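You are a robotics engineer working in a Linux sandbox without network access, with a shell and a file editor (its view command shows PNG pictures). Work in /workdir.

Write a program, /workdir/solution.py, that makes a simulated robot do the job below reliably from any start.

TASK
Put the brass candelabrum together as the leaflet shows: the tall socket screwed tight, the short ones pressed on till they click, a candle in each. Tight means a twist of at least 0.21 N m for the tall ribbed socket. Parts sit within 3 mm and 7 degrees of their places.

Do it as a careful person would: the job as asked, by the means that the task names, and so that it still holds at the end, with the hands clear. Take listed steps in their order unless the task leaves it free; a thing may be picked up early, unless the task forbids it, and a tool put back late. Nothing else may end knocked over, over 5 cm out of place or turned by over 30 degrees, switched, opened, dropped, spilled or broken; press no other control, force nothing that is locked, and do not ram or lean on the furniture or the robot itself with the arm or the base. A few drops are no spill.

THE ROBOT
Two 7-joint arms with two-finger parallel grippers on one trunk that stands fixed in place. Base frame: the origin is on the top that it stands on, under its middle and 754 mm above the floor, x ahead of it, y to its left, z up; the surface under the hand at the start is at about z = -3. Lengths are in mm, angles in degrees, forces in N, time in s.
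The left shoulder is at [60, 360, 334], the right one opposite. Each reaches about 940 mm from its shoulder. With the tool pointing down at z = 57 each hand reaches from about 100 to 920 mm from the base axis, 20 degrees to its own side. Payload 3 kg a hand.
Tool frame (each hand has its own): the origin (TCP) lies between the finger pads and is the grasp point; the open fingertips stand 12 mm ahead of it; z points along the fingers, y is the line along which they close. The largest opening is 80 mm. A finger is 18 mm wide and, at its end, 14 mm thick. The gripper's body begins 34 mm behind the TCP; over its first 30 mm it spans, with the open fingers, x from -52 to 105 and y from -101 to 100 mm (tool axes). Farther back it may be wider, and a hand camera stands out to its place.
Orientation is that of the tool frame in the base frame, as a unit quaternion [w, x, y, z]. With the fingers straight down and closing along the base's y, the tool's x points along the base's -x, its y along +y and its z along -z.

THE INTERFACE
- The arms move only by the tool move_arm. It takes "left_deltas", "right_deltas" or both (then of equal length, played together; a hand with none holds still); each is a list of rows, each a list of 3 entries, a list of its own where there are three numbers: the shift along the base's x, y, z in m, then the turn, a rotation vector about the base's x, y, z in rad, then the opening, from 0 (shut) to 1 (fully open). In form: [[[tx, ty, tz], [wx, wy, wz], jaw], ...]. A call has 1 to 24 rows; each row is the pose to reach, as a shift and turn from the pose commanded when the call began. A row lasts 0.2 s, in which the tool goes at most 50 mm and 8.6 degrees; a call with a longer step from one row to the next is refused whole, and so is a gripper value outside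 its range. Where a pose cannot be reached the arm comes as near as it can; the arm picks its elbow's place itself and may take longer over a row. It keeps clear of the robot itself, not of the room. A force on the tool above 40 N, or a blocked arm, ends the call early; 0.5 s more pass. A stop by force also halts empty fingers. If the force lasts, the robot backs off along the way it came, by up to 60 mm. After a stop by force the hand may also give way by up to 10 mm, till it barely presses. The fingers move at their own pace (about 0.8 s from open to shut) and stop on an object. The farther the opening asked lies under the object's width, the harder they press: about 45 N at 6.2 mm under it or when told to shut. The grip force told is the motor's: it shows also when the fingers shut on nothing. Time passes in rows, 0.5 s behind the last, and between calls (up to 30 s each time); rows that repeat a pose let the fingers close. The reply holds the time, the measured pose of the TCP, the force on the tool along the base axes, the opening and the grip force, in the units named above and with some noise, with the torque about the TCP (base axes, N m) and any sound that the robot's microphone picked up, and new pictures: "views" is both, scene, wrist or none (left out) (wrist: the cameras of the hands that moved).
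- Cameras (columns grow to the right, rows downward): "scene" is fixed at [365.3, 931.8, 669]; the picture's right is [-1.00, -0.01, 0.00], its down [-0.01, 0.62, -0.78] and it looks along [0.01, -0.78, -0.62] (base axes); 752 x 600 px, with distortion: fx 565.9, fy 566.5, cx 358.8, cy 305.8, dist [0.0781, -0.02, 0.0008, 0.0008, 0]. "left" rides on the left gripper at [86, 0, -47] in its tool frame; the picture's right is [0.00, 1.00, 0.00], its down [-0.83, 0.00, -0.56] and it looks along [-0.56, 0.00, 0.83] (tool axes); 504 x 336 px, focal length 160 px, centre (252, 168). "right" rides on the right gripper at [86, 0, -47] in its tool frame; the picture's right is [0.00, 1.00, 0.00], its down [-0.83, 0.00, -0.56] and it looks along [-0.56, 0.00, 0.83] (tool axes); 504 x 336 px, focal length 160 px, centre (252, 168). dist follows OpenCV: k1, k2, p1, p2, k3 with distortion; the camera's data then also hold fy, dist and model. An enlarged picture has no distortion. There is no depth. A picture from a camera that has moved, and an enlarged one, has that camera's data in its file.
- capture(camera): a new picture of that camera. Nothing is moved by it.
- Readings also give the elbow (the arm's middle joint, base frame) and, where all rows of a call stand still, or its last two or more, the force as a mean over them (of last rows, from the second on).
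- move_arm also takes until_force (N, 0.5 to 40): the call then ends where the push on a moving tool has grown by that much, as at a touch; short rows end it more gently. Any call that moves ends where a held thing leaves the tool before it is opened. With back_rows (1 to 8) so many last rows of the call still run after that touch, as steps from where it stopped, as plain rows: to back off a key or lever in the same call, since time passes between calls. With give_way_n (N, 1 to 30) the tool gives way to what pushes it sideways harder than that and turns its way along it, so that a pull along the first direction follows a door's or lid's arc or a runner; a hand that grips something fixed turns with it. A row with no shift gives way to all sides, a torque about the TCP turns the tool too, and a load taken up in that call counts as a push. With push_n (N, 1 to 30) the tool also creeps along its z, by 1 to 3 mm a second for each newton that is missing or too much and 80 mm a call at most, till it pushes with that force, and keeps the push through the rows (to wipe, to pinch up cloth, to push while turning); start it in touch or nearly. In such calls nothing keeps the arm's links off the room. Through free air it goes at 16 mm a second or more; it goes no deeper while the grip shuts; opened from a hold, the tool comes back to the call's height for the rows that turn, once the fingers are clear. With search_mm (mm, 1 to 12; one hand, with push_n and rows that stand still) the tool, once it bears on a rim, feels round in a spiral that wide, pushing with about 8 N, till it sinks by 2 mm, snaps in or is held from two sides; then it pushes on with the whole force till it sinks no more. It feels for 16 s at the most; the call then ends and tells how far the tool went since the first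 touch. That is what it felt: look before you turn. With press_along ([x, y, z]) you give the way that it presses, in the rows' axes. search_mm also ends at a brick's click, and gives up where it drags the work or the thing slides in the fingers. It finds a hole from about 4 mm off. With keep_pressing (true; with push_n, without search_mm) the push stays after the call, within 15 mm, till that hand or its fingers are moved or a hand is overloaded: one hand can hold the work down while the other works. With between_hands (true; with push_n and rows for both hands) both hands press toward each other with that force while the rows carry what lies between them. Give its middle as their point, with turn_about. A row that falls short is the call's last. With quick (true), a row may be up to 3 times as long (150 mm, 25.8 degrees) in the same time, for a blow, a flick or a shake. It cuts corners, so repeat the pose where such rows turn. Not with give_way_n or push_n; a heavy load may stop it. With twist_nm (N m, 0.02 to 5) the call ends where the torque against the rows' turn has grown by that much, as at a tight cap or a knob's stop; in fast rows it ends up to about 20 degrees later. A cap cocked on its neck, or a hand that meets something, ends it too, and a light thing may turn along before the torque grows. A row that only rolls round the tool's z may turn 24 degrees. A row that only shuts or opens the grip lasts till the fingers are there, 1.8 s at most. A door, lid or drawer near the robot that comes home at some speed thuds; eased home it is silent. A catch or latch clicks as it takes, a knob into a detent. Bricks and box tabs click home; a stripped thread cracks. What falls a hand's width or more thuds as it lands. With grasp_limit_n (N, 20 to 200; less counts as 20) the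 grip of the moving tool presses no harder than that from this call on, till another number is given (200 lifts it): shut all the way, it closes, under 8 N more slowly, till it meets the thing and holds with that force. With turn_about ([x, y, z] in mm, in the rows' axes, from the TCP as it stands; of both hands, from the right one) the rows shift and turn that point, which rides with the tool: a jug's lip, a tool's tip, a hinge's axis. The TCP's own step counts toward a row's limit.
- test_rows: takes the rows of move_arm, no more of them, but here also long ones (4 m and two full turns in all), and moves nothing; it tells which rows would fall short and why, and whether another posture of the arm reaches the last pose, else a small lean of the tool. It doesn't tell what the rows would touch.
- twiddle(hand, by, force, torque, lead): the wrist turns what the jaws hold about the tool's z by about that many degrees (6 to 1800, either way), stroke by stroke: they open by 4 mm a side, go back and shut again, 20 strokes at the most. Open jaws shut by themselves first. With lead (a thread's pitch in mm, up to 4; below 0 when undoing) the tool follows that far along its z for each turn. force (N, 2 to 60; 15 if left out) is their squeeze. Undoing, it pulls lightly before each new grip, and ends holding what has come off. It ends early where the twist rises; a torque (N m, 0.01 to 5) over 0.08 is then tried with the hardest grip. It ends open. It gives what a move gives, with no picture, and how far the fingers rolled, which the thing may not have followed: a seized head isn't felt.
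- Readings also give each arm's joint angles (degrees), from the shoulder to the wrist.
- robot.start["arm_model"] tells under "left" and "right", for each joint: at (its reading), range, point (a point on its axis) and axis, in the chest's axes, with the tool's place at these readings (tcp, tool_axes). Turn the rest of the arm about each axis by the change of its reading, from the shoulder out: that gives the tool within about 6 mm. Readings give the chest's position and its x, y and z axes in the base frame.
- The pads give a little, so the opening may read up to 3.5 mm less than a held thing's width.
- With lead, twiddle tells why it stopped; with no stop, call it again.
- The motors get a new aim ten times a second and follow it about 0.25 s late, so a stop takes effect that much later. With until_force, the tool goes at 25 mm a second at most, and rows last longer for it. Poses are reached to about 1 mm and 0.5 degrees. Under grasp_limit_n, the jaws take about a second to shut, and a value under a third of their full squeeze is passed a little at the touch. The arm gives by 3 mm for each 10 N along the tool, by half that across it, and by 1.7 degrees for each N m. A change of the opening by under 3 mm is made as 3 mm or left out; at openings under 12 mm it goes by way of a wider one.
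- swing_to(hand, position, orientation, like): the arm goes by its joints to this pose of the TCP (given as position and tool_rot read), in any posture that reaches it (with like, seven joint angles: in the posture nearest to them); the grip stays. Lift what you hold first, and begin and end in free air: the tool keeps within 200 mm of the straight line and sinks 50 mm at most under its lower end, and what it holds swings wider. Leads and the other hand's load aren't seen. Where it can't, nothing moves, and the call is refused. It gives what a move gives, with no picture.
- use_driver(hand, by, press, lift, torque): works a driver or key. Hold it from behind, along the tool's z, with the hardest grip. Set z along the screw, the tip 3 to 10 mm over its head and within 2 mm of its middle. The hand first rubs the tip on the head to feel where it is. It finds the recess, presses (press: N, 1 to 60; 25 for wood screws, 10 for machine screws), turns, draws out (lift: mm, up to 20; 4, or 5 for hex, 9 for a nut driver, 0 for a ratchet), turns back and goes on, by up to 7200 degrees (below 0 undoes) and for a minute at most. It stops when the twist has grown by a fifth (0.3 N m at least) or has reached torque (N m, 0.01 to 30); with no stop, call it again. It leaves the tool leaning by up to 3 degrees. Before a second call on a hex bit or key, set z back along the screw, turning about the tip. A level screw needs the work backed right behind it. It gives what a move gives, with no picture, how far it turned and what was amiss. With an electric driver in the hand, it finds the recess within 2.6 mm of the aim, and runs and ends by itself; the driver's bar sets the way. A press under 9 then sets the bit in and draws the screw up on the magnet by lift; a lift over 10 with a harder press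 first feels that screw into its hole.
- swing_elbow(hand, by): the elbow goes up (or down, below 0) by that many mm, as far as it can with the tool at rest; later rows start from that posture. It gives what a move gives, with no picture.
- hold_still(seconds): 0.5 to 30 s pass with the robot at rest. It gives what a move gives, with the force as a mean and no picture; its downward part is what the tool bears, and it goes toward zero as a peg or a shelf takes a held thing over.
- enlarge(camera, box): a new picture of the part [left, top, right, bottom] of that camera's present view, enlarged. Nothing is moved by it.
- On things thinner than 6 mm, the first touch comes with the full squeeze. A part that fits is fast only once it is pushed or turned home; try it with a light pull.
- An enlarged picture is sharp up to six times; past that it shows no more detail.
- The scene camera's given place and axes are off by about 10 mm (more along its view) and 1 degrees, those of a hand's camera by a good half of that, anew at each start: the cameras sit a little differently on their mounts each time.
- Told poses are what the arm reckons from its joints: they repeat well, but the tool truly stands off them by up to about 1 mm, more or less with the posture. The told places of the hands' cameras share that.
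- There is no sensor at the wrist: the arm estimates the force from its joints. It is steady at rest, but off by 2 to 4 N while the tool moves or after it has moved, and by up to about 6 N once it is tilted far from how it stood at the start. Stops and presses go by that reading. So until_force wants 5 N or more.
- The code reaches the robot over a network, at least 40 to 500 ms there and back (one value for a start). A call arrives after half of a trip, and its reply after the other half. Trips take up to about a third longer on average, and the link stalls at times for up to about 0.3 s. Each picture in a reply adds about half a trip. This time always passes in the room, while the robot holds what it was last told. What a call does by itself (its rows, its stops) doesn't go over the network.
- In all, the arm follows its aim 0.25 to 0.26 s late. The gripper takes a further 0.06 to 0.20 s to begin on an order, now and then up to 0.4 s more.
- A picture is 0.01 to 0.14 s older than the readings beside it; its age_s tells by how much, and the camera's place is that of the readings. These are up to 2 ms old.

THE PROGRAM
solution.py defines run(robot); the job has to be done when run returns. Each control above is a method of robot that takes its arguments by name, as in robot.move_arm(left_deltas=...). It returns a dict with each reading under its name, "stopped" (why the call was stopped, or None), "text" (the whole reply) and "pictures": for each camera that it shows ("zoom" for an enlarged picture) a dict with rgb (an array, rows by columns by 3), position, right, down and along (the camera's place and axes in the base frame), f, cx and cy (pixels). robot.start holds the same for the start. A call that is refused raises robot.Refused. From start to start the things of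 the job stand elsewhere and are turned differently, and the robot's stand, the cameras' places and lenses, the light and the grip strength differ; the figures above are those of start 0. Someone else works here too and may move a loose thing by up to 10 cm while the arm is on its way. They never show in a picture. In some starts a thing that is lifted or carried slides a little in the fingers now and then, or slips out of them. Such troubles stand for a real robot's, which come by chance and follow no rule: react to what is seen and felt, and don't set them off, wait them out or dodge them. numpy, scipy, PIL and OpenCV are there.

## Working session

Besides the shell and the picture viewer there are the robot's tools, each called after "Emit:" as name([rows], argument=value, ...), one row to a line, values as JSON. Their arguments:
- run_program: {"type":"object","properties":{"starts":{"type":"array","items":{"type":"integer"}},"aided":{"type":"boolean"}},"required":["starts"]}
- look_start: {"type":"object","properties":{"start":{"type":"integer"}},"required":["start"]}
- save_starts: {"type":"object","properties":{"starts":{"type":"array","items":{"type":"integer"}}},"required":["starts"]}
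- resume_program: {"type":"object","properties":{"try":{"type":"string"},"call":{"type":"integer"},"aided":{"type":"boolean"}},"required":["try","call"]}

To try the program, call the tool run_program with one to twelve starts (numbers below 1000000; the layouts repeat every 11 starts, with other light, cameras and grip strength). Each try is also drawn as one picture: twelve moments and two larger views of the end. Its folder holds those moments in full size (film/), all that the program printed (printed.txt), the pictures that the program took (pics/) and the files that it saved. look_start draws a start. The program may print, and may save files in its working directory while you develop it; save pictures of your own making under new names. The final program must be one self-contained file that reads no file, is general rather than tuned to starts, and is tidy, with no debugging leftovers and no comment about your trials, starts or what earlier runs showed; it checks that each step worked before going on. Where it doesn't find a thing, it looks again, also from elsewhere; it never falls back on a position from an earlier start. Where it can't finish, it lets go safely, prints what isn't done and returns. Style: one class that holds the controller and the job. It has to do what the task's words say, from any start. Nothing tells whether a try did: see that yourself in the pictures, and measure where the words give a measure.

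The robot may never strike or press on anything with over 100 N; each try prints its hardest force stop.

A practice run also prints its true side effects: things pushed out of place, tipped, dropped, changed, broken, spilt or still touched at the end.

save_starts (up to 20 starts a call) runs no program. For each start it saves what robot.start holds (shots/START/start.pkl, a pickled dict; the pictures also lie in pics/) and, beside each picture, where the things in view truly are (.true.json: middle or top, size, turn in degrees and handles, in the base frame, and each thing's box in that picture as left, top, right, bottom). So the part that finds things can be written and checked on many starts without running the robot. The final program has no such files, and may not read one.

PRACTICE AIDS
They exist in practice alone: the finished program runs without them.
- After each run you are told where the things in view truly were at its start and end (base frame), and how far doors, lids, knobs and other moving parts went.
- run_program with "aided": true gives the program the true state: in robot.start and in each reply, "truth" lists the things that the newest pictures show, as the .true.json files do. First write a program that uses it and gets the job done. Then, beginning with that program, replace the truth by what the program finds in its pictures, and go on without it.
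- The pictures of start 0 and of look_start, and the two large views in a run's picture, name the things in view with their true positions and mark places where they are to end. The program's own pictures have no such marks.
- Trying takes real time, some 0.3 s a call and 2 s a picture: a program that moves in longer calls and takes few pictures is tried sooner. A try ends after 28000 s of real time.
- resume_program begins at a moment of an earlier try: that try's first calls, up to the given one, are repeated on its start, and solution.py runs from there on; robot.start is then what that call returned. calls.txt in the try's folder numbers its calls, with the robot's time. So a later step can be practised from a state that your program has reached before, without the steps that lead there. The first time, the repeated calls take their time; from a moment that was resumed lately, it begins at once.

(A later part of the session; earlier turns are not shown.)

```bash
cd /workdir && cat src/a_head.py src/e_job.py src/f_control.py
```

```text
"""Puts the brass candelabrum together with two arms and their hand cameras.

Lengths are in mm, angles in degrees, forces in N; poses are 4 x 4 matrices in the base frame.
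"""
from contextlib import suppress
from functools import lru_cache, partial
from itertools import chain, islice, product
from types import SimpleNamespace as Record

import cv2
import numpy as np
from scipy import ndimage
from scipy.spatial.transform import Rotation

cv2.setNumThreads(1)

# ---------------------------------------------------------------------------------- geometry

X, Y, Z = np.eye(3)


def unit(v):
    return v / np.maximum(np.linalg.norm(v, axis=-1, keepdims=True), 1e-9)


def frame(place=(0, 0, 0), axes=np.eye(3)):
    pose = np.eye(4)
    pose[:3, :3], pose[:3, 3] = axes, place
    return pose


def turn(axis, angle):
    return frame(axes=Rotation.from_rotvec(np.radians(angle) * axis).as_matrix())


def inverse(pose):
    return np.linalg.inv(pose)


def carry(pose, points):
    return points @ pose[:3, :3].T + pose[:3, 3]


def pointing(place, yaw, tilt):
    """A tool pose with the fingers down, turned by yaw and tilted so that its camera rises."""
    return frame(place) @ turn(Z, yaw) @ turn(Y, 180 + tilt)


def shifted(pose, by):
    return frame(by) @ pose


def nudged(pose, twist):
    """The pose after a shift and a turn (rotation vector) about its own origin, in base axes."""
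    return frame(pose[:3, 3] + twist[:3], Rotation.from_rotvec(twist[3:]).as_matrix() @ pose[:3, :3])


def twist_between(a, b):
    rotation = Rotation.from_matrix(b[..., :3, :3] @ np.swapaxes(a[..., :3, :3], -1, -2))
    return np.concatenate([b[..., :3, 3] - a[..., :3, 3], rotation.as_rotvec()], -1)


def apart(a, b):
    return np.linalg.norm(a[:3, 3] - b[:3, 3])


def line(a, b, step, angle=4):
    """Poses from a (left out) straight to b, in steps no longer and turns no wider than given."""
    twist = twist_between(a, b)
    count = int(max(np.linalg.norm(twist[:3]) / step, np.degrees(np.linalg.norm(twist[3:])) / angle)) + 1
    return [nudged(a, twist * (i + 1) / count) for i in range(count)]


def angle_between(a, b):
    return np.degrees(np.arccos(np.clip(np.sum(unit(a) * unit(b), -1), -1, 1)))


def heading(v):
    return np.degrees(np.arctan2(v[1], v[0]))


def spaced(a, b, step):
    """Points from a to b, each in the middle of a piece at most step long."""
    count = max(1, int(np.ceil(np.linalg.norm(np.subtract(b, a)) / step)))
    return a + np.outer((np.arange(count) + 0.5) / count, np.subtract(b, a))


def lattice(reach, step):
    """Offsets in steps that fill a box reaching so far either way along x, y and z."""
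    ranges = (np.arange(-int(r / step), int(r / step) + 1) * float(step) for r in reach)
    return np.stack(np.meshgrid(*ranges, indexing="ij"), -1).reshape(-1, 3)


# ------------------------------------------------------------------------------------- parts
# count: how many there are; rests: the tilts at which it can lie; holds: heights of the pads on its axis, each
# with the width that the fingers meet there; lean: how far the hand may lean from its axis while it is fitted.

PARTS = {
    "column": Record(count=1, rests=(0, 92.5, 180), holds=((69, 32), (29, 35)), lean=60),
    "arm": Record(count=2, rests=(0,), holds=((12.5, 32),), lean=15),
    "ball": Record(count=1, rests=(0, 54, 90, 180), holds=((15, 36),), lean=60),
    "pan": Record(count=5, rests=(0, 90, 180), holds=((11.5, 44), (12.7, 44), (13.8, 44), (-4.8, 44)), lean=35),
    "tall socket": Record(count=1, rests=(0, 90, 180), holds=((44, 30), (22, 33)), lean=0),
    "short socket": Record(count=4, rests=(0, 90, 180), holds=((30, 30), (23, 30)), lean=15),
    "candle": Record(count=5, rests=(0, 90), holds=((76, 21), (62, 21)), lean=60),
}
LEANS = [0] + [side * lean for side in (1, -1) for lean in (15, 25, 35, 45, 52, 60, 75, 90, 105, 120, 135)]
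PAD = frame(-3 * Z)  # the TCP, seen from the middle of the pads
TIGHT = 0.21  # N m
TRIES = 8
PLAY = 8  # the fingers open by so much more than a part's width
CUP = 24  # how deep a candle stands in its socket
DRAG = 35  # how far a part is slid out of a corner
DOWN = [0, 0, -1]
FLAT = ("table", "tray")
WORK_AREA = np.array((260, 90, 0)), (290, 600, 0)
CAMERA = frame((86, 0, -47), np.transpose([Y, (-0.8264, 0, -0.5631), (-0.5631, 0, 0.8264)]))
FOCUS, PICTURE = 160, np.array((504, 336))
STATIONS = [(420, 300, 350, -170, 0), (430, 380, 350, -10, 34), (330, 120, 350, 45, 18)]


def resting(kind, place, tilt, yaw):
    """The pose of a part that lies, tilted and turned, with its middle over a place."""
    form, lean = SHAPES[kind], turn(X, tilt)
    corners = np.array([(0, -r, z) for _, profile in form.lathes for r, z in profile]) - form.middle
    return frame(place - carry(lean, corners)[:, 2].min() * Z) @ turn(Z, yaw) @ lean @ frame(-form.middle)


@lru_cache(None)
def grips(kind, variant=0):
    """The ways to hold a part: its pose in the tool's frame, the width between the fingers and the hand's lean.

    A skew grip lets a lying part swivel as it likes, so it serves only to carry it with the same side up.
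    The variants are turned and shifted a little, for narrow spots.
    """
    form, ways = SHAPES[kind], []
    spin, tip, aside, up = np.random.default_rng(variant).uniform(-1, 1, 4) * (7.5, 6, 4.5, 3) * bool(variant)
    pad = PAD @ frame(min(form.radius - 13.5, 0) * Z)  # a thin part lies nearer to the fingertips
    yaws = (-25, 25) if kind == "arm" else (0,)  # held straight, an arm's end would cover the camera
    for (rank, (height, width)), lean, yaw in product(enumerate(PARTS[kind].holds), LEANS, yaws):
        tool = turn(Z, yaw + spin) @ pointing((aside, 0, height + up * min(abs(lean) / 35, 1)), 0, lean + tip) @ pad
        ways.append(Record(pose=inverse(tool), width=width, lean=abs(lean), skew=False, cost=rank / 2 + abs(lean) / 40))
    yaws = range(-75, 76, 15) if "socket" in kind else (0,) if kind in ("ball", "column") else ()
    for yaw, side, tilt in product(yaws, (0, 180), range(-45, 46, 15)):
        tool = frame(form.middle) @ turn(X, -90) @ pointing((4 + up / 3) * Z, yaw + side + spin, tilt + tip) @ PAD
        width = min(4 * np.ceil(np.abs(tool[:3, 1]) @ form.half / 2), 80 - PLAY)
        ways.append(Record(pose=inverse(tool), width=width, lean=180, skew=True, cost=5 if yaw else 3))
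    return [way for way in ways if (room(BODY_BALLS[:, :3], [thing(kind, way.pose)]) > BODY_BALLS[:, 3]).all()]


def make_seat(kind, guide, offset, depth, after=()):
    """The place of a part at an offset from its guide, which it first meets depth mm higher.

    after are the seats to look at before it is filled. A socket is caught once it can't simply be lifted off,
    and fast once it is tight or has clicked.
    """
    return Record(**vars(thing(kind, guide.pose @ offset)), guide=guide, offset=offset, depth=depth, after=after,
                  caught=False, fast=False)


def tip_of(seat):
    return carry(seat.pose, seat.depth * Z)


def is_on(item, seat):
    """Whether a part is on a seat, or stuck on its way there."""
    return item.kind == seat.kind and rod_distance(item.pose[:3, 3], seat.pose[:3, 3], tip_of(seat)) < 10


def spins(kind):
    """The turns that leave a part looking the same."""
    flips = [np.eye(4)] + [frame(SHAPES[kind].height * Z) @ turn(X, 180)] * (kind == "ball")
    return np.array([flip @ turn(Z, angle) for flip in flips for angle in range(0, 360, 180 if kind == "arm" else 15)])


class Assembler:
    """The controller of both arms, what it knows of the table, and the job.

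    A step that did not work raises RuntimeError; the job then looks again and tries anew.
    """

    def __init__(self, robot):
        self.robot = robot
        self.arms = []
        for name in ("left", "right"):
            model = Record(**{key: np.array(value, float) for key, value in robot.start["arm_model"][name].items()})
            model.chest = frame(robot.start["chest position"], np.transpose(robot.start["chest axes"]))
            side = np.sign(model.point[0, 1])
            self.arms.append(Record(name=name, model=model, side=side, mount=np.eye(4), jaw=80.0, held=None, grip=None,
                                    rest=pointing((430, 660 * side, 420), 40 * side, 0), resting=False, body=[],
                                    barred=None))
        self.fixtures = [thing("post", np.eye(4))]
        self.fixtures += [thing(kind, frame(arm.model.point[0] * (1, 1, 0)))
                          for arm in self.arms for kind in ("arm base", "arm guard")]
        self.loose, self.built, self.trays, self.foot = [], [], [], None
        self.seat = None  # the seat to which a part is on its way
        self.tried, self.searched = [], []  # tool poses and places that are better not tried again
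        self.read(robot.start)

    # ------------------------------------------------------------------------------ moving

    def read(self, reply):
        for arm in self.arms:
            if f"{arm.name}_position" in reply:
                axes = Rotation.from_quat(np.roll(reply[f"{arm.name}_tool_rot"], -1)).as_matrix()
                arm.pose = frame(reply[f"{arm.name}_position"], axes)
                arm.joints = np.array(reply[f"{arm.name}_joint angles"])
                arm.force, arm.torque = (np.array(reply[f"{arm.name}_{key}"]) for key in ("force", "ft_torque"))
                arm.opening = reply[f"{arm.name}_opening"]
        sounds = [sound for sound in ("snap", "click", "pop") if sound in str(reply.get("heard"))]
        if sounds and self.seat:
            self.seat.caught = "pop" not in sounds
        return reply

    def rows(self, arm, poses):
        twists = twist_between(arm.pose, np.array(poses))
        for before, rotation in zip(twists[:, 3:], twists[1:, 3:]):
            if before @ rotation < -4:  # past half a turn: go on the same way round
                rotation -= 2 * np.pi * unit(rotation)
        return {f"{arm.name}_deltas": [[(t[:3] / 1000).tolist(), t[3:].tolist(), arm.jaw / 80] for t in twists]}

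    def play(self, arm, poses, slack=3.5, **options):
        """Moves through the poses, one a row, and gives the last reply; only a stop that was asked for is allowed."""
        for first in range(0, len(poses), 24):
            some = poses[first:first + 24]
            reply = self.read(self.robot.move_arm(**self.rows(arm, some), **options))
            stop = reply["stopped"]
            if arm.held and (arm.opening < 5 or "left the tool" in str(stop)):
                lost, arm.held = arm.held, None
                raise RuntimeError(f"the {lost.kind} slipped out of the hand")
            if any("out of reach" in key for key in reply) and apart(arm.pose, some[-1]) > slack:
                raise RuntimeError("the arm fell short of its goal")
            if stop and (not options or "limit" in stop and "push_n" not in options):
                raise RuntimeError(stop)
            if stop:
                break
        return reply

    def glide(self, arm, goal, step=12.0, **options):
        """Moves straight to the goal, and tells whether the hand was stopped on the way."""
        return bool(self.play(arm, line(arm.pose, goal, step), **options)["stopped"])

    def set_jaw(self, arm, opening):
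        arm.jaw = float(np.clip(opening, 0, 80))
        self.play(arm, [arm.pose] * 3)

    def things(self, *but):
        return [item for item in self.fixtures + self.built + self.loose if item not in but]

    @staticmethod
    def bulk(arm):
        """Balls round a hand as it is now, with what it holds."""
        load = [load_balls(arm.held.kind, arm.grip)] if arm.held else []
        return np.vstack([hand_balls(max(arm.opening, arm.jaw))] + load)

    def gaps(self, arm, tools, balls, joints=None, ignore=()):
        """For each tool pose, how far (up to 25 mm) each ball and, with joints, the arm stays from everything."""
        centres, radii, own = placed(balls, tools), balls[:, 3], np.zeros((len(tools), 0))
        if joints is not None:
            upper, lower = link_balls(arm.model, joints)
            body = placed(BODY_BALLS, tools)[:, :, None]
            own = (np.linalg.norm(body - upper[:, None], axis=3).min(2) - BODY_BALLS[:, 3] - 65).min(1, initial=25)
            centres, radii = np.concatenate([centres, lower], 1), np.r_[radii, np.full(lower.shape[1], 65)]
        things = self.things(*ignore) + [part for other in self.arms if other is not arm for part in other.body]
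        return np.c_[room(centres, things, radii + 25) - radii, own]

    def clearance(self, arm, tools, balls, joints=None, ignore=()):
        return self.gaps(arm, np.array(tools), balls, joints, ignore).min(1)

    def ease(self, arm, tools, balls, ignore=()):
        """A cost for standing in each pose: low with room and far from the joints' ends, infinite if impossible."""
        cost = np.full(len(tools), np.inf)
        for some in np.array_split(np.arange(len(tools)), 1 + len(tools) // 500):
            some = some[self.clearance(arm, tools[some], balls, ignore=ignore) > 1]
            if len(some):
                joints, spare = postures(arm.model, tools[some])
                gaps = self.gaps(arm, tools[some], balls, joints, ignore)
                good = (spare > 2) & (gaps.min(1) > 1)
                cost[some[good]] = (15 / spare[good] + 3 * np.linalg.norm(1 / gaps[good] - 1 / 25, axis=1)
                                    + np.abs(joints - arm.joints)[good].max(1) / 300)
        for pose in self.tried:
            cost += 3 * np.exp(-np.sum(((tools - pose) / (0.6, 0.6, 0.6, 70)) ** 2, axis=(1, 2)))
        return cost

    def arches(self, arm, goal, balls):
        """Ways to the goal that follow the joints' straight way, lifted to several heights."""
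        end = postures(arm.model, goal[None])[0][0]
        share = np.linspace(0, 1, 8 + int(np.abs(end - arm.joints).max() / 3))
        course = kinematics(arm.model, arm.joints + np.outer(share, end - arm.joints))[2]
        errors = twist_between(course[[0, -1]], np.array([arm.pose, goal]))
        course = np.array([nudged(pose, (1 - s, s) @ errors) for pose, s in zip(course, share)])
        lowest = (placed(balls, course)[..., 2] - balls[:, 3]).min(1)
        far = np.linalg.norm((goal - arm.pose)[:2, 3]) > 120
        floors = [z for z in (60, 130, 200, 270, 340) if z > lowest.min() and (z > 100 or not far)]
        if not far or lowest.min() > 130:
            yield course
        for floor, rise, fall in product(floors, (1e-6, 0.35), (1e-6, 0.35)):
            lifted = course.copy()
            ramp = np.clip(np.minimum((share + 1e-6) / rise, (1 + 1e-6 - share) / fall), 0, 1)
            lifted[:, 2, 3] += np.maximum(floor - lowest, 0) * ramp
            yield np.array([arm.pose] + line(arm.pose, lifted[0], 10) + list(lifted[1:]) + line(lifted[-1], goal, 10))

    def route(self, arm, goal, beyond=()):
        """The rows of a free way to the goal, slow where it is low or narrow; the poses beyond must be in reach."""
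        balls = self.bulk(arm)
        least = min(2, self.clearance(arm, [arm.pose, goal], balls).min() - 1)
        ways = []
        for way in self.arches(arm, goal, balls):
            gaps = ndimage.minimum_filter1d(self.clearance(arm, way, balls), 3)[1:]
            if gaps.min() > least:
                moves = np.linalg.norm(twist_between(way[:-1], way[1:]).reshape(-1, 2, 3), axis=2)
                sinking = -np.diff(np.minimum(way[:, 2, 3], 110))
                rows = 1e-6 + np.max([moves @ (1, 100) / np.clip(2 * gaps, 6, 40), 7.7 * moves[:, 1], sinking / 6], 0)
                ways.append((rows @ (1 + 20 / np.maximum(gaps, 1)), way, np.r_[0, np.cumsum(rows)]))
        for _, way, times in sorted(ways, key=lambda entry: entry[0]):
            marks = np.interp(np.linspace(0, times[-1], int(times[-1]) + 2)[1:-1], times, np.arange(len(way)))
            poses = [nudged(way[int(m)], m % 1 * twist_between(way[int(m)], way[int(m) + 1])) for m in marks] + [goal]
            if self.can_follow(arm, poses + list(beyond)):
                return poses
        return None

    def can_follow(self, arm, poses):
        """Whether the joints stay in their ranges and the arm stays clear on the way through the poses."""
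        if poses[-1] is arm.barred:
            return False
        joints = [arm.joints[None]]
        for pose in poses:
            joints.append(follow(arm.model, joints[-1], pose, 3)[0])
        joints = np.vstack(joints)
        spare = leeway(arm.model, joints)
        gaps = self.clearance(arm, [arm.pose] + poses, BODY_BALLS, joints)
        if spare.min() < min(1.5, spare[0] - 0.2) or gaps.min() < min(0, gaps[0] - 1):
            return False
        reply = self.robot.test_rows(**self.rows(arm, poses[::-(len(poses) // 24 + 1)][::-1]))
        if "no clear posture" in reply["text"] and poses[-1] is not arm.rest:
            arm.barred = poses[-1]
        return not any("would fall short" in key for key in reply)

    def travel(self, arm, goal, beyond=()):
        """Takes the hand to the goal, with the other arm out of the way; tells whether there was a way."""
        for other in self.arms:
            if other is not arm and goal is not arm.rest:
                self.rest(other)
        self.raise_elbow(arm)
        poses = self.route(arm, goal, beyond)
        for _ in range(2):
            if not poses and self.clearance(arm, [arm.pose], self.bulk(arm), arm.joints[None])[0] < 7:
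                self.back_off(arm)
                poses = self.route(arm, goal, beyond)
        if poses:
            arm.resting = False
            self.play(arm, poses)
        return bool(poses)

    def raise_elbow(self, arm):
        """Brings the elbow back up where it has strayed, if the hand has room."""
        elbows = kinematics(arm.model, np.vstack([arm.joints, postures(arm.model, arm.pose[None])[0]]))[0][:, 3]
        strayed = np.linalg.norm(elbows[0] - elbows[1]) > 70 and elbows[0, 2] < elbows[1, 2] - 3
        if strayed and self.clearance(arm, [arm.pose], hand_balls(arm.opening))[0] > 10:
            with suppress(self.robot.Refused):
                self.read(self.robot.swing_elbow(hand=arm.name, by=200))

    def back_off(self, arm):
        """Moves the hand a step, in the direction in which it gains the most room."""
        goals = np.array([shifted(arm.pose, 25 * way) for way in unit(lattice((1, 1, 1), 1)) if way.any()])
        joints = follow(arm.model, np.tile(arm.joints, (len(goals), 1)), goals, 4)[0]
        gaps = np.c_[self.gaps(arm, goals, self.bulk(arm), joints), 2 * leeway(arm.model, joints)]
        least = min(2, self.clearance(arm, [arm.pose], self.bulk(arm))[0] - 1)
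        for goal in goals[np.argsort(np.exp(-gaps / 8).sum(1) - goals[:, 2, 3] / 100)]:
            poses = line(arm.pose, goal, 4)
            if self.clearance(arm, poses, self.bulk(arm)).min() > least and self.can_follow(arm, poses):
                self.play(arm, poses, np.inf, until_force=12)
                return

    def rest(self, arm):
        """Takes an arm aside and notes the room that it takes up there."""
        for attempt in range(TRIES):
            if arm.resting:
                return
            if attempt and not self.travel(arm, pointing((450, 330 * arm.side, 380), 0, 0)):
                self.back_off(arm)
            arm.resting = self.travel(arm, arm.rest)
            centres = np.vstack([*np.concatenate(link_balls(arm.model, arm.joints[None]), 1),
                                 carry(arm.pose, lattice((50, 50, 0), 50) - 50 * Z)])
            arm.body = [Record(form=shape(rods=[(centre, centre, 80) for centre in centres]), pose=np.eye(4))]
        if not arm.resting:
            raise RuntimeError(f"the {arm.name} arm finds no way out")
```

```bash
cd /workdir && cat src/j_hands.py
```

```text
    # ---------------------------------------------------------------------------- handling

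    def stances(self, arm, kind, poses, ways, ignore, lift=20):
        """Tool poses that hold a part in each pose, by each grip and from each side, and what they cost.

        The hand must be free to draw back from there, and to rise by lift.
        """
        spun = np.array(poses)[:, None, None] @ spins(kind)
        tools = spun @ inverse(np.array([way.pose for way in ways]))[:, None]
        levers = (tools - spun @ frame(SHAPES[kind].middle))[..., :2, 3]
        tilts = angle_between(tools[..., :3, 2], -Z)
        widths, skew, cost = np.array([(way.width, way.skew, way.cost) for way in ways]).T[..., None]
        cost = cost + (tilts / 35) ** 2
        cost[(tilts > 66) | (np.linalg.norm(levers, axis=-1) > 25) | (skew > 0) & (spun[..., 2, 1] < 0.97)] = np.inf
        for (back, up, weight), width in product(((0, 0, 1), (25, 0, 0), (55, 0, 0.3), (0, lift, 0.3)), set(widths.flat)):
            alive = np.isfinite(cost) & (widths == width)
            moved = frame(up * Z) @ tools[alive] @ frame(-back * Z)
            cost[alive] += (weight + 0.01) * self.ease(arm, moved, hand_balls(width + PLAY), ignore)
        return tools, cost

    def plans(self, items, goals, onward=0.0, lean=180, variants=1):
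        """The ways to take one of the parts and set it into one of the goal poses; onward is what each goal adds."""
        kind, found = items[0].kind, []
        ways = [way for variant in range(variants) for way in grips(kind, variant) if way.lean <= lean]
        for arm in self.arms if len(goals) else ():
            setting = {}
            for item in items:
                tools, taking = (part[0] for part in self.stances(arm, kind, [item.pose], ways, [item]))
                usable = [w for w in np.argsort(taking.min(1))[:12] if np.isfinite(taking[w].min())]
                new = [w for w in usable if w not in setting]
                if new:
                    cost = self.stances(arm, kind, goals, [ways[w] for w in new], items * (len(items) == 1), 50)[1]
                    setting.update(zip(new, cost.min(2).T))
                for w in usable:
                    costs = setting[w] + onward
                    found += [Record(cost=taking[w, s] + costs.min(), arm=arm, item=item, tool=tools[w, s], way=ways[w],
                                     goals=[goals[g] for g in np.argsort(costs)[:np.isfinite(costs).sum()]])
                              for s in np.argsort(taking[w])[:2]]
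        return sorted((plan for plan in found if np.isfinite(plan.cost)), key=lambda plan: plan.cost)[:12]

    def stopovers(self, kind, targets=(), avoid=()):
        """Poses on free spots of the trays, and what it costs to take a part on from each, to the targets if given."""
        spots = np.vstack([carry(tray.pose, lattice((105, 105, 0), 21) + tray.form.height * Z) for tray in self.trays])
        space = room(spots + 15 * Z, self.screens(), 90) - SHAPES[kind].half[0]
        cost = 100 / np.maximum(space, 1) + 300 / np.maximum(room(spots + 80 * Z, self.screens(), 150), 1)
        cost[space < 25] = np.inf
        for place in [self.foot.pose[:3, 3], *avoid]:
            cost += np.maximum(240 - np.linalg.norm(spots - place, axis=1), 0) / 15
        poses = []
        for _ in range(6):
            spot = spots[cost.argmin()]
            if np.isfinite(cost.min()):
                poses += [resting(kind, spot, tilt, yaw) for tilt in PARTS[kind].rests if tilt == 0 or 80 < tilt < 100
                          for yaw in range(0, 360, 45 if tilt else 360)]
            cost += np.maximum(150 - np.linalg.norm(spots - spot, axis=1), 0) / 40
        if not poses:
            return [], np.zeros(0)
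        ways = [way for way in grips(kind) if not way.skew]
        stance = np.hstack([self.stances(arm, kind, poses, ways, ())[1].min(2) for arm in self.arms])
        ending = np.tile([0 if way.lean <= PARTS[kind].lean else np.inf for way in ways], 2)
        if len(targets):
            ending += np.hstack([self.stances(arm, kind, targets, ways, (), 50)[1].min((0, 2)) for arm in self.arms])
        onward = np.full(len(poses), np.inf)
        for _ in range(3):
            onward = (stance + np.minimum(ending, (stance + onward[:, None]).min(0))).min(1) + 3
        return poses, onward

    def in_the_way(self, items):
        """The loose neighbours to clear away so that one of the parts can be grasped, and that part."""
        options = []
        for item, arm in product(items, self.arms):
            ways = grips(item.kind)
            tools, cost = (part[0] for part in self.stances(arm, item.kind, [item.pose], ways, self.loose))
            for w, s in np.argwhere(np.isfinite(cost)):
                balls = hand_balls(ways[w].width + PLAY)
                swept = placed(balls, np.array([shifted(tools[w, s], 20 * Z)]
                                               + [tools[w, s] @ frame(-back * Z) for back in (0, 25, 55)]))
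                others = [other for other in self.loose
                          if other is not item and (room(swept, [other], 60) - balls[:, 3]).min() < 2]
                options += [(cost[w, s] + 15 * len(others), others, item)] * bool(others)
        return min(options, key=lambda option: option[0], default=(0, [], None))[1:]

    def approach(self, arm, hover, beyond):
        """Comes to a pose over and beside the hover pose; tells whether there was a way."""
        away = unit(hover[:3, 3] - beyond[:3, 3])
        firsts = np.array([shifted(hover, back * away) @ frame(aside * Y)
                           for back, aside in ((45, 50), (45, -50), (25, 30), (25, -30), (25, 0))])
        balls = self.bulk(arm)
        least = min(4, self.clearance(arm, [hover], balls)[0] - 0.5)
        cost = self.ease(arm, firsts, balls) + (0, 0, 1, 1, 3)
        for best in np.argsort(cost)[:np.isfinite(cost).sum()]:
            down = line(firsts[best], hover, 12)
            if self.clearance(arm, down, balls).min() > least and self.travel(arm, firsts[best], down + [beyond]):
                return True
        return False

    def descend(self, arm, goal, step=12.0, force=12):
        """Moves straight to the goal, and stops if something is in the way."""
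        if self.glide(arm, goal, step, until_force=force):
            if apart(arm.pose, goal) > 3:
                raise RuntimeError("the hand met something on its way")
            self.glide(arm, shifted(arm.pose, Z))

    def confirm(self, arm, item):
        """A fresh view of a loose part; one that is not there any more is forgotten."""
        view = self.look(arm, middle(item), 2 * item.form.half.max() + 40)
        if self.showing([view], middle(item), item) and self.refit(thing(item.kind, item.pose), [view], item) < 0.4:
            show("gone " + item.kind, [view], [item], self.screens())  #D
            self.loose.remove(item)
            self.searched.append(middle(item))
            raise RuntimeError(f"the {item.kind} is not where it was")
        return view

    def reach(self, plan):
        """Brings the fingers to a part as planned, by a fresh look at it; tells whether there was a way."""
        arm, item = plan.arm, plan.item
        log("plan", item.kind, arm.name, "%.1f" % plan.cost, plan.tool[:3, 3], "z", plan.tool[:3, 2], "x", plan.tool[:3, 0], "lean", plan.way.lean, "to", plan.goals[0][:3, 3], plan.goals[0][:3, 2])  #D
        item.pose, hold = plan.tool @ plan.way.pose, inverse(plan.way.pose)
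        load = load_balls(item.kind, plan.way.pose)
        back = frame(min(np.min(load[:, 2] - load[:, 3]) - 20, -20) * Z)
        arm.jaw = plan.way.width + PLAY
        if not self.approach(arm, plan.tool @ back, plan.tool):
            return False
        first = self.confirm(arm, item)
        self.descend(arm, plan.tool @ back)
        views = [first, self.confirm(arm, item)]
        self.refit(item, views)
        log("refit", twist_between(plan.tool, item.pose @ hold) * np.repeat((1, 57.3), 3))  #D
        show("take " + item.kind, views, [item], self.screens())  #D
        self.glide(arm, item.pose @ hold @ back, 5)
        self.descend(arm, item.pose @ hold, 4, 8)
        return True

    def take(self, plans):
        """Grasps a part by the first of the plans to which there is a way, and gives that plan."""
        plan = next(filter(self.reach, plans), None)
        if plan:
            arm, item, way = plan.arm, plan.item, plan.way
            self.set_jaw(arm, 0)
            if not (2 * item.form.half.min() - 4 if way.skew else way.width) - 4.5 < arm.opening < way.width + 2.5:
                raise RuntimeError(f"the fingers did not close on the {item.kind}")
            self.loose.remove(item)
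            arm.held, arm.grip, arm.skew = item, inverse(arm.pose) @ item.pose, way.skew
        return plan

    def drag(self, items):
        """Slides a low part into the open under the shut fingertips; tells whether one of them could be reached."""
        plans, steps = [], np.array([turn(Z, yaw)[:3, 0] for yaw in range(0, 360, 15)])
        for item in (item for item in items if item.form.height < 45 and abs(item.pose[2, 2]) > 0.99):
            fronts = middle(item) + item.form.radius * steps
            free = room(fronts + DRAG * steps + 25 * Z, [each for each in self.things(item) if each.kind not in FLAT])
            free *= self.ground(fronts + DRAG * steps) < self.ground(fronts - 3 * steps) + 2
            step = steps[np.argmax(free + 0.1 * ndimage.uniform_filter1d(free, 7, mode="wrap"))]
            top = middle(item) + item.form.half[2] * Z + (item.form.radius - 5) * step
            tools = np.array([pointing(top, yaw, tilt) @ frame((9 * np.sign(tilt), 0, -12))
                              for yaw in range(0, 360, 15) for tilt in range(-30, 55, 6)])
            for arm in self.arms:
                cost = sum(self.ease(arm, moved, hand_balls(0), [item])
                           for moved in (tools, tools @ frame(-25 * Z), frame(DRAG * step - 5 * Z) @ tools))
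                plans += [Record(cost=cost[i], arm=arm, item=item, tool=tools[i], step=DRAG * step,
                                 goals=[item.pose],  #D
                                 way=Record(pose=inverse(tools[i]) @ item.pose, width=-PLAY, lean=0))
                          for i in np.argsort(cost)[:6] if np.isfinite(cost[i]) and free.max() > 0]
        plan = next(filter(self.reach, sorted(plans, key=lambda plan: plan.cost)), None)
        if plan:
            arm, item = plan.arm, plan.item
            rows = [arm.pose] * 5 + line(arm.pose, shifted(arm.pose, plan.step), 2)
            self.play(arm, rows, push_n=8, press_along=DOWN)
            self.withdraw(arm)
            self.loose.remove(item)
            self.review(middle(item))
        return bool(plan)

    def withdraw(self, arm):
        """Lifts a held part till it is free, or draws the empty hand back till it is."""
        way = Z if arm.held else -arm.pose[:3, 2]
        poses = [shifted(arm.pose, far * way) for far in range(20, 170, 10)]
        balls = load_balls(arm.held.kind, arm.grip) if arm.held else np.vstack([hand_balls(0), self.bulk(arm)])
        balls = balls[balls[:, 2] > -10] if not arm.held else balls
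        self.glide(arm, poses[np.argmax(self.clearance(arm, poses, balls) > 8)], 8, slack=np.inf)

    def measure_grip(self, arm):
        """Finds how the held part sits between the fingers now."""
        item = thing(arm.held.kind, arm.grip)
        spans = [2 * item.form.half.max() + 35] + [60] * (item.kind == "arm")
        views = [self.look(arm, carry(arm.pose, middle(item)), span) for span in spans]
        for each in chain(views, *(view.blinds for view in views)):
            each.pose = inverse(arm.pose) @ each.pose
        item.pose[1, 3] -= middle(item)[1]
        guesses = [thing(item.kind, turn(Y, angle) @ item.pose) for angle in range(-24, 25, 4)]
        guesses = [item] + best_matches(guesses, views, (), lattice((10, 0, 14), 1), 1)[:2]
        for guess in guesses:
            guess.score = fit([guess], views, (), (3, 1.5, 1), (2, 0.3, 2), (0.5, 4, 4 if item.kind == "arm" else 0.5))
        item.score += 0.04
        best = max(guesses, key=lambda guess: guess.score)
        log("grip", np.array([g.score for g in guesses]), twist_between(arm.grip, best.pose) * np.repeat((1, 57.3), 3))  #D
        show("grip " + item.kind, views, [best])  #D
        if best.score < 0.35:
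            raise RuntimeError(f"the {item.kind} is not seen in the hand")
        arm.grip = best.pose

    def bring(self, arm, targets, tip=None):
        """Carries the held part over one of the targets, or over their tip; gives that target as turned, and a view."""
        self.withdraw(arm)
        way = Record(pose=arm.grip, width=arm.opening + 1, skew=arm.skew, cost=0)
        tools, cost = self.stances(arm, arm.held.kind, targets, [way], (), 50)
        tools, cost = tools.reshape(-1, 4, 4), (cost + 2 * np.arange(len(targets))[:, None, None]).ravel()
        for best in np.argsort(cost)[:min(np.isfinite(cost).sum(), 8)]:
            target = tools[best] @ arm.grip
            hover = shifted(tools[best], 15 * Z if tip is None else (tip[2] + 12 - target[2, 3]) * Z)
            log("bring %.1f" % cost[best], tools[best][:3, 3], tools[best][:3, 2], tools[best][:3, 0])  #D
            if self.approach(arm, hover, tools[best]):
                view = self.look(arm, target[:3, 3] if tip is None else tip - 10 * Z, 80)
                self.descend(arm, hover)
                return target, view
        raise RuntimeError(f"there is no way to bring the {arm.held.kind} to its place")

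    def let_go(self, arm):
        """Opens the fingers and draws them back; the part is loose again, where the hand left it."""
        item, arm.held = arm.held, None
        item.pose = arm.pose @ arm.grip
        self.loose.append(item)
        self.set_jaw(arm, arm.opening + PLAY + 1)
        self.withdraw(arm)
        return item

    def set_down(self, arm, targets):
        """Stands or lays the held part on a tray."""
        target, _ = self.bring(arm, targets)
        if not arm.skew:
            self.measure_grip(arm)
        tool = target @ inverse(arm.grip)
        self.glide(arm, shifted(tool, 5 * Z), 5)
        self.glide(arm, shifted(tool, -3 * Z), 1, until_force=5)
        log("down", twist_between(tool, arm.pose) * np.repeat((1, 57.3), 3))  #D
        self.let_go(arm).pose = target

    def draw_back(self):
        """Takes both hands off what they last worked on."""
        for arm in self.arms:
            if not arm.held and arm.jaw < arm.opening - 3:
                self.set_jaw(arm, arm.opening + PLAY)
            if not arm.resting:
                self.withdraw(arm)

    def empty_hands(self):
        """Sets a held part down on a free spot or where it came from; at worst, gently on what is below it."""
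        for arm in (arm for arm in self.arms if arm.held):
            poses, onward = self.stopovers(arm.held.kind)
            for _ in range(3):
                with suppress(RuntimeError):
                    if arm.held:
                        self.set_down(arm, [poses[i] for i in np.argsort(onward)] + [arm.held.pose])
            if arm.held:
                self.glide(arm, shifted(arm.pose, -arm.pose[2, 3] * Z), 5, slack=np.inf, until_force=7)
                self.let_go(arm)
```

```bash
cd /workdir && cat src/k_job.py
```

```text
    # --------------------------------------------------------------------------------- job

    def fetch(self, seat):
        """Gets a part into a hand so that it can be set onto the seat, and gives that arm."""
        kind, targets = seat.kind, seat.targets
        for _ in range(10):
            for place in WORK_AREA[0] + lattice((1, 2, 0), 1)[::2] * (150, 230, 0):
                if not any(item.kind == kind for item in self.loose):
                    self.review(place, (200, 200, 0))
            items = [item for item in self.loose if item.kind == kind]
            items = [item for item in items if is_on(item, seat)] or items
            if not items:
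                raise RuntimeError(f"no {kind} is in sight")
            for variants in (1, 25):
                direct = self.plans(items, targets, 0.7 * np.arange(len(targets)), PARTS[kind].lean, variants)
                plan = self.take(plan for plan in direct if plan.cost < 16)
                if not plan:
                    plans = self.plans(items, *self.stopovers(kind, targets), variants=variants)
                    plans += [plan for plan in direct if plan.cost >= 16]
                    plan = self.take(sorted(plans, key=lambda plan: plan.cost))
                if any(plan is each for each in direct):
                    return plan.arm
                if plan:
                    self.set_down(plan.arm, plan.goals)
                    break
            else:
                others, item = self.in_the_way(items)
                if not (others and self.clear_away(others, [middle(item)]) or self.drag(items)):
                    raise RuntimeError(f"no {kind} can be grasped")
        raise RuntimeError(f"the {kind} cannot be got into the hand the right way round")

    def clear_away(self, items, avoid=()):
        """Moves one of the parts to a free spot, away from the places to avoid; tells whether it could."""
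        items = [item for item in items if item.kind == items[0].kind]
        plan = self.take(self.plans(items, *self.stopovers(items[0].kind, avoid=avoid), variants=5))
        if plan:
            self.set_down(plan.arm, plan.goals)
        return bool(plan)

    def aim(self, arm, seat):
        """Brings the held part just over its seat, by what the camera shows of both; gives the pose to lower it to."""
        near = tip_of(seat) - 10 * Z, 32
        target, first = self.bring(arm, seat.targets, tip_of(seat))
        views = [first] + self.glances(arm, near[0], 80)
        self.measure_grip(arm)
        for view, aside in product(views, (-1.5, 1.5)):
            view.blinds.append(thing(seat.kind, view.tool @ frame(aside * Y + X) @ arm.grip))
        group = [thing(item.kind, item.pose) for item in self.built]
        guide = group[self.built.index(seat.guide)]
        score = fit(group, views, (), (5, 2), (3, 3, 1), within=near)
        log("aim %.2f" % score, (guide.pose - seat.guide.pose)[:3, 3])  #D
        score = max(score, fit([guide], views, group, (1.5, 1), (1, 1, 0.5), within=(tip_of(seat), 20)))
        shift = (guide.pose - seat.guide.pose)[:3, 3]
        log("aim %.2f" % score, shift)  #D
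        show("aim " + seat.kind, views, group, (), near)  #D
        if score < 0.4:
            raise RuntimeError(f"the place for the {seat.kind} is not where it was")
        return shifted(target, shift)

    def insert(self, arm, seat):
        """Lowers the held part onto its seat; a socket stops a little higher, where its thread or catch begins."""
        for attempt in range(3):
            target = self.aim(arm, seat)
            tool, depth = target @ inverse(arm.grip), tip_of(seat)[2] - target[2, 3]
            for over, step in ((7, 3), (3, 1)):
                self.glide(arm, shifted(tool, (depth + over) * Z), step)
            log("off", twist_between(tool, arm.pose) * np.repeat((1, 57.3), 3))  #D
            if self.glide(arm, shifted(tool, -Z), 2, until_force=7) and 12 < apart(arm.pose, tool) < depth - 35:
                self.glide(arm, shifted(tool, -Z), 2, until_force=7)
            log("end", twist_between(tool, arm.pose) * np.repeat((1, 57.3), 3))  #D
            deep = tool[2, 3] + max(4, depth - (2.5 if "socket" in seat.kind else 35))
            if (attempt or seat.kind == "arm") and arm.pose[2, 3] > deep:
                self.feel_in(arm)
            if arm.pose[2, 3] < deep:
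                return
        raise RuntimeError(f"the {seat.kind} does not go onto its seat")

    def feel_in(self, arm):
        """Works a part that bears on a rim or a corner into its place."""
        down = dict(push_n=8, press_along=DOWN)
        self.play(arm, [arm.pose] * 4, search_mm=4, **down)
        if arm.held.kind == "arm":
            part = arm.pose @ arm.grip
            self.play(arm, [part @ turn(Z, 6 * np.sin(i * np.pi / 12)) @ inverse(arm.grip) for i in range(24)], **down)

    def regrasp(self, seat, items):
        """Grasps a socket that is already caught on its seat and stands it upright; gives that arm."""
        plan = self.take(self.plans(items, seat.targets, lean=0) or self.plans(items, seat.targets, lean=15, variants=9))
        if not plan:
            raise RuntimeError(f"the {seat.kind} cannot be grasped on its seat")
        part = plan.item.pose
        upright = nudged(part, np.r_[0, 0, 0, np.cross(part[:3, 2], Z)])
        self.play(plan.arm, line(plan.arm.pose, upright @ inverse(plan.arm.grip), 1, 1), until_force=12)
        return plan.arm

    def screw(self, arm, seat):
        """Screws the held socket down, till it bears more than the twist asked for without turning on."""
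        axis, seat.caught = (arm.pose @ arm.grip)[:2, 3], True
        for _ in range(12):
            centred = pointing((*axis, arm.pose[2, 3]), heading(-arm.pose[:3, 0]), 0)
            if apart(arm.pose, centred) > 1.2 or angle_between(arm.pose[:3, 2], -Z) > 2:
                self.set_jaw(arm, 46)
                self.glide(arm, centred, 2)
            if self.read(self.robot.twiddle(hand=arm.name, by=540, force=20, torque=1.5 * TIGHT, lead=1.25))["stopped"]:
                self.set_jaw(arm, 0)
                idle, borne = arm.torque[2], 0
                for _ in range(8):
                    if borne < 1.6 * TIGHT:
                        self.play(arm, [arm.pose @ turn(Z, 0.35)] * 5)
                        borne = max(borne, arm.torque[2] - idle)
                if borne > 1.2 * TIGHT:
                    return
        raise RuntimeError("the tall socket does not get tight")

    def press(self, arm, seat):
        """Presses the held socket down, harder and harder, till it clicks; one that clicked before is pressed home."""
        least = 30 if seat.caught else 22
        for force in (10, 14, 18, 22, 26, 30, 30, 30):
            self.play(arm, [arm.pose] * 6, push_n=force, press_along=DOWN)
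            if seat.caught and force >= least:
                break
        else:
            self.glide(arm, shifted(arm.pose, -4 * Z), 0.3, until_force=6)
        self.play(arm, [arm.pose] * 6, push_n=3, press_along=DOWN)
        if not seat.caught:
            raise RuntimeError("the short socket does not click")

    def occupant(self, seat, views, others):
        """The part as the views show it on a seat, or stuck on its way there, with its score."""
        yaws = (0, -4, 4) if seat.kind == "arm" else (0,)
        guesses = [thing(seat.kind, shifted(seat.pose, rise * Z) @ turn(Z, yaw))
                   for rise in np.arange(0, seat.depth + 4, 4) for yaw in yaws]
        for guess in guesses:
            guess.score = fit([guess], views, others, (4, 3, 2, 1), (2, 2, 1.5), (4, 4, 3))
        best = max(guesses, key=lambda guess: guess.score + 0.03 * (apart(guess.pose, seat.pose) < 3))
        log("check", seat.kind, "%.2f" % best.score, twist_between(seat.pose, best.pose) * np.repeat((1, 57.3), 3))  #D
        show("check " + seat.kind, views, [best], others)  #D
        return best

    def inspect(self, seat, arm=None):
        """Looks whether a seat holds its part, first with this arm from where it is; a part that sits amiss is loose."""
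        there = [item for item in self.loose if is_on(item, seat)]
        self.built += [seat] * (seat not in self.built)
        sight = middle(seat), 2 * seat.form.half.max() + 50
        seen, sits = [], False
        for views in chain([self.glances(arm, *sight)] if arm else [], self.close_ups(*sight)):
            part = self.occupant(seat, views, self.screens(seat, *there))
            if part.score > 0.47:
                seen.append(part)
                level = angle_between(part.pose[:3, 2], Z) < (3.5 if "socket" in seat.kind else 6)
                sits = level and apart(part.pose, seat.pose) < 6 and abs(part.pose[2, 3] - seat.pose[2, 3]) < 3
            if sits:
                break
        self.loose = [item for item in self.loose if item not in there]
        if sits and (seat.fast or "socket" not in seat.kind):
            return True
        self.built.remove(seat)
        self.loose += sorted(seen, key=lambda part: part.score)[-1:]
        seat.caught, seat.fast = seat.caught and bool(seen), False
        return False

    def add(self, seat):
        """Sets a part onto a seat, fastens it if it is a socket, and looks whether it sits."""
        save(self, seat.kind)  #D
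        if not all([self.inspect(other) for other in seat.after]):
            raise RuntimeError(f"a {seat.after[0].kind} has moved from its place")
        seat.pose = seat.guide.pose @ seat.offset
        seat.targets = [shifted(seat.pose, short * Z) for short in np.arange(0, np.clip(seat.depth - 35, 1, 60), 5)]
        there = [item for item in self.loose if is_on(item, seat)]
        seat.caught = seat.caught and bool(there) and "socket" in seat.kind
        arm = self.regrasp(seat, there) if seat.caught else self.fetch(seat)
        self.seat = seat
        if not seat.caught:
            self.insert(arm, seat)
        try:
            if "socket" in seat.kind:
                (self.screw if seat.kind == "tall socket" else self.press)(arm, seat)
                seat.fast = True
        finally:
            if arm.held:
                self.let_go(arm)
        sits, self.seat = self.inspect(seat, arm), None
        if not sits:
            raise RuntimeError(f"the {seat.kind} does not sit in its place")

    def fill(self, seats):
        for seat in seats:
            if seat not in self.built:
                self.add(seat)

    def recover(self, place):
        """Empties the hands after a mishap at a place, and looks anew: there, and all over if a part is missing."""
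        if self.seat and self.seat not in self.built:
            self.built.append(self.seat)  # its part may have landed on it
        self.draw_back()
        if np.linalg.norm((place - self.foot.pose[:3, 3])[:2]) < 180:
            self.find_foot()
        self.empty_hands()
        if self.seat:
            self.inspect(self.seat)
            self.seat = None
        self.review(place)
        if self.missing():
            self.review(*WORK_AREA, [view for arm in self.arms for view in self.overlook(arm, STATIONS)])

    def persist(self, step, *arguments):
        """Does a step of the job, and after a mishap again, for as long as the job gets on."""
        failures, place = [], None
        while True:
            try:
                if place is not None:
                    self.recover(place)
                    place = None
                return step(*arguments)
            except (RuntimeError, self.robot.Refused):
                log("TROUBLE", sys.exc_info()[1])  #D
                save(self, "trouble")  #D
                failures.append(len(self.built))
                if failures.count(failures[-1]) == TRIES:
                    raise
                self.tried.append(min(self.arms, key=lambda arm: arm.resting).pose)
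                place = self.tried[-1][:3, 3] if place is None else place

    def move_work(self, pose):
        """Notes a new pose of the foot, with all that is on it."""
        motion = pose @ inverse(self.foot.pose)
        for item in self.built + [item for item in self.loose if self.seat and is_on(item, self.seat)]:
            item.pose = motion @ item.pose

    def find_foot(self):
        """Looks whether the work still stands where it did, and finds it anew if not."""
        foot = thing("foot", self.foot.pose)
        views = self.look_around(middle(foot), 300)
        best_matches([foot], views, (), lattice((130, 130, 0), 4), 4)
        score = fit([foot], views, (), (6, 3, 1.5), (4, 4, 0.5))
        log("foot %.2f" % score, (foot.pose - self.foot.pose)[:3, 3])  #D
        if score > 0.35 and apart(foot.pose, self.foot.pose) > 3:
            self.move_work(foot.pose)
            branch = next((item for item in self.built if item.kind == "arm" and item is not self.seat), None)
            if branch:
                yaws = np.arange(-44, 45)
                scores = [match([thing("arm", branch.pose @ turn(Z, yaw))], views, (), Z[None] * 0, 2) for yaw in yaws]
                self.move_work(foot.pose @ turn(Z, yaws[np.argmax(scores)]))
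            else:
                self.find_square()

    def find_square(self):
        """Finds how the foot's square stem is turned, from close by."""
        arm, near, yaws = self.arms[0], (carry(self.foot.pose, 148 * Z), 30), []
        for side in (-30, 0, 30, 60):
            tool = pointing((0, 0, 0), side, 0)
            if self.travel(arm, shifted(tool, near[0] - carry(tool, np.array((25, 0, 70))))):
                views = [self.look(arm, near[0], 50)]
                guesses = [thing("foot", frame(self.foot.pose[:3, 3]) @ turn(Z, yaw)) for yaw in range(0, 90, 10)]
                for guess in guesses:
                    guess.score = fit([guess], views, (), (3, 1, 0.6, 0.6), (2, 2, 1), (0, 0, 8), near)
                best = max(guesses, key=lambda guess: guess.score)
                if best.score < 0.5:
                    raise RuntimeError("the foot is not where it was")
                yaws.append(heading(best.pose[:3, 0]))
                show("square", views, [best], (), near)  #D
        log("square", np.array(yaws))  #D
        if not yaws:
            raise RuntimeError("the foot's stem cannot be looked at")
        mean = np.angle(np.exp(4j * np.radians(yaws)).sum(), deg=True) / 4
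        self.foot.pose = frame(self.foot.pose[:3, 3]) @ turn(Z, mean + np.median((yaws - mean + 45) % 90 - 45))

    def find_pegs(self, branches):
        """Finds how the arms have come to lie within their play on the stem."""
        views = sum(islice(self.close_ups(middle(branches[0]), 260), 2), [])
        for branch in branches:
            guesses = [thing("arm", branch.pose @ turn(Z, yaw)) for yaw in (0, -2, 2, -4, 4)]
            others = [item for item in self.built if item is not branch]
            best = max(guesses, key=lambda guess: fit([guess], views, others, (3, 2, 1), (2, 2, 1), (0, 0, 2)))
            log("pegs", twist_between(branch.pose, best.pose) * np.repeat((1, 57.3), 3))  #D
            branch.pose = frame(branch.pose[:3, 3], best.pose[:3, :3])
        show("pegs", views, branches, self.built)  #D

    def make_room(self):
        """Moves away the parts that could no longer be grasped once the arms are on."""
        crown = [thing("arm", self.foot.pose @ frame(z * Z) @ turn(Z, yaw)) for z, yaw in ((100, 0), (116, 90))]
        crown += [thing(kind, branch.pose @ frame((x, 0, 18))) for branch in crown for x in (-100, 100)
                  for kind in ("pan", "short socket")]
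        for item in list(self.loose):
            if item.kind not in ("column", "arm") and np.linalg.norm((item.pose - self.foot.pose)[:2, 3]) < 230:
                self.built += crown
                cost = min(self.stances(arm, item.kind, [item.pose], grips(item.kind), [item])[1].min()
                           for arm in self.arms)
                del self.built[-len(crown):]
                if cost > 15:
                    log("make room", item.kind, middle(item), cost)  #D
                    self.clear_away([item])

    def build(self):
        """The steps of the leaflet, in its order."""
        stack = (("column", 30, 0), ("arm", 100, 0), ("arm", 116, 90), ("ball", 132, 0), ("pan", 162, 0),
                 ("tall socket", 165, 0))
        stem = [make_seat(kind, self.foot, frame(z * Z) @ turn(Z, yaw), 175 - z) for kind, z, yaw in stack]
        pans = [make_seat("pan", branch, frame((x, 0, 16)), 13.5) for branch in stem[1:3] for x in (-100, 100)]
        sockets = [make_seat("short socket", pan.guide, shifted(pan.offset, 3 * Z), 10.5, [pan]) for pan in pans]
        candles = [make_seat("candle", cup, frame((cup.form.height - CUP) * Z), CUP) for cup in sockets + stem[-1:]]
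        candles[0].after = sockets  # the jolt of one click can tip a socket that clicked before
        self.persist(self.find_square)
        self.persist(self.fill, stem[:1])
        self.persist(self.make_room)
        self.persist(self.fill, stem)
        self.persist(self.find_pegs, stem[1:3])
        self.persist(self.fill, pans + sockets + candles)
        for candle in candles:
            self.persist(self.inspect, candle)
        self.persist(self.fill, candles)

    def run(self):
        try:
            self.survey()
            self.build()
        except (RuntimeError, self.robot.Refused) as trouble:
            log(traceback.format_exc())  #D
            done = [item.kind for item in self.built if item is not self.seat]
            left = [f"{part.count - done.count(kind)} x {kind}" for kind, part in PARTS.items()
                    if done.count(kind) < part.count]
            print(f"Not finished: {trouble}. Not in place: {', '.join(left) or 'nothing that is known'}.")
        for step in [self.draw_back, self.empty_hands] + [partial(self.rest, arm) for arm in self.arms]:
            with suppress(RuntimeError, self.robot.Refused):
                step()


def run(robot):
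    return guarded(lambda: Assembler(Spy(robot)).run())  #D
    Assembler(robot).run()
```

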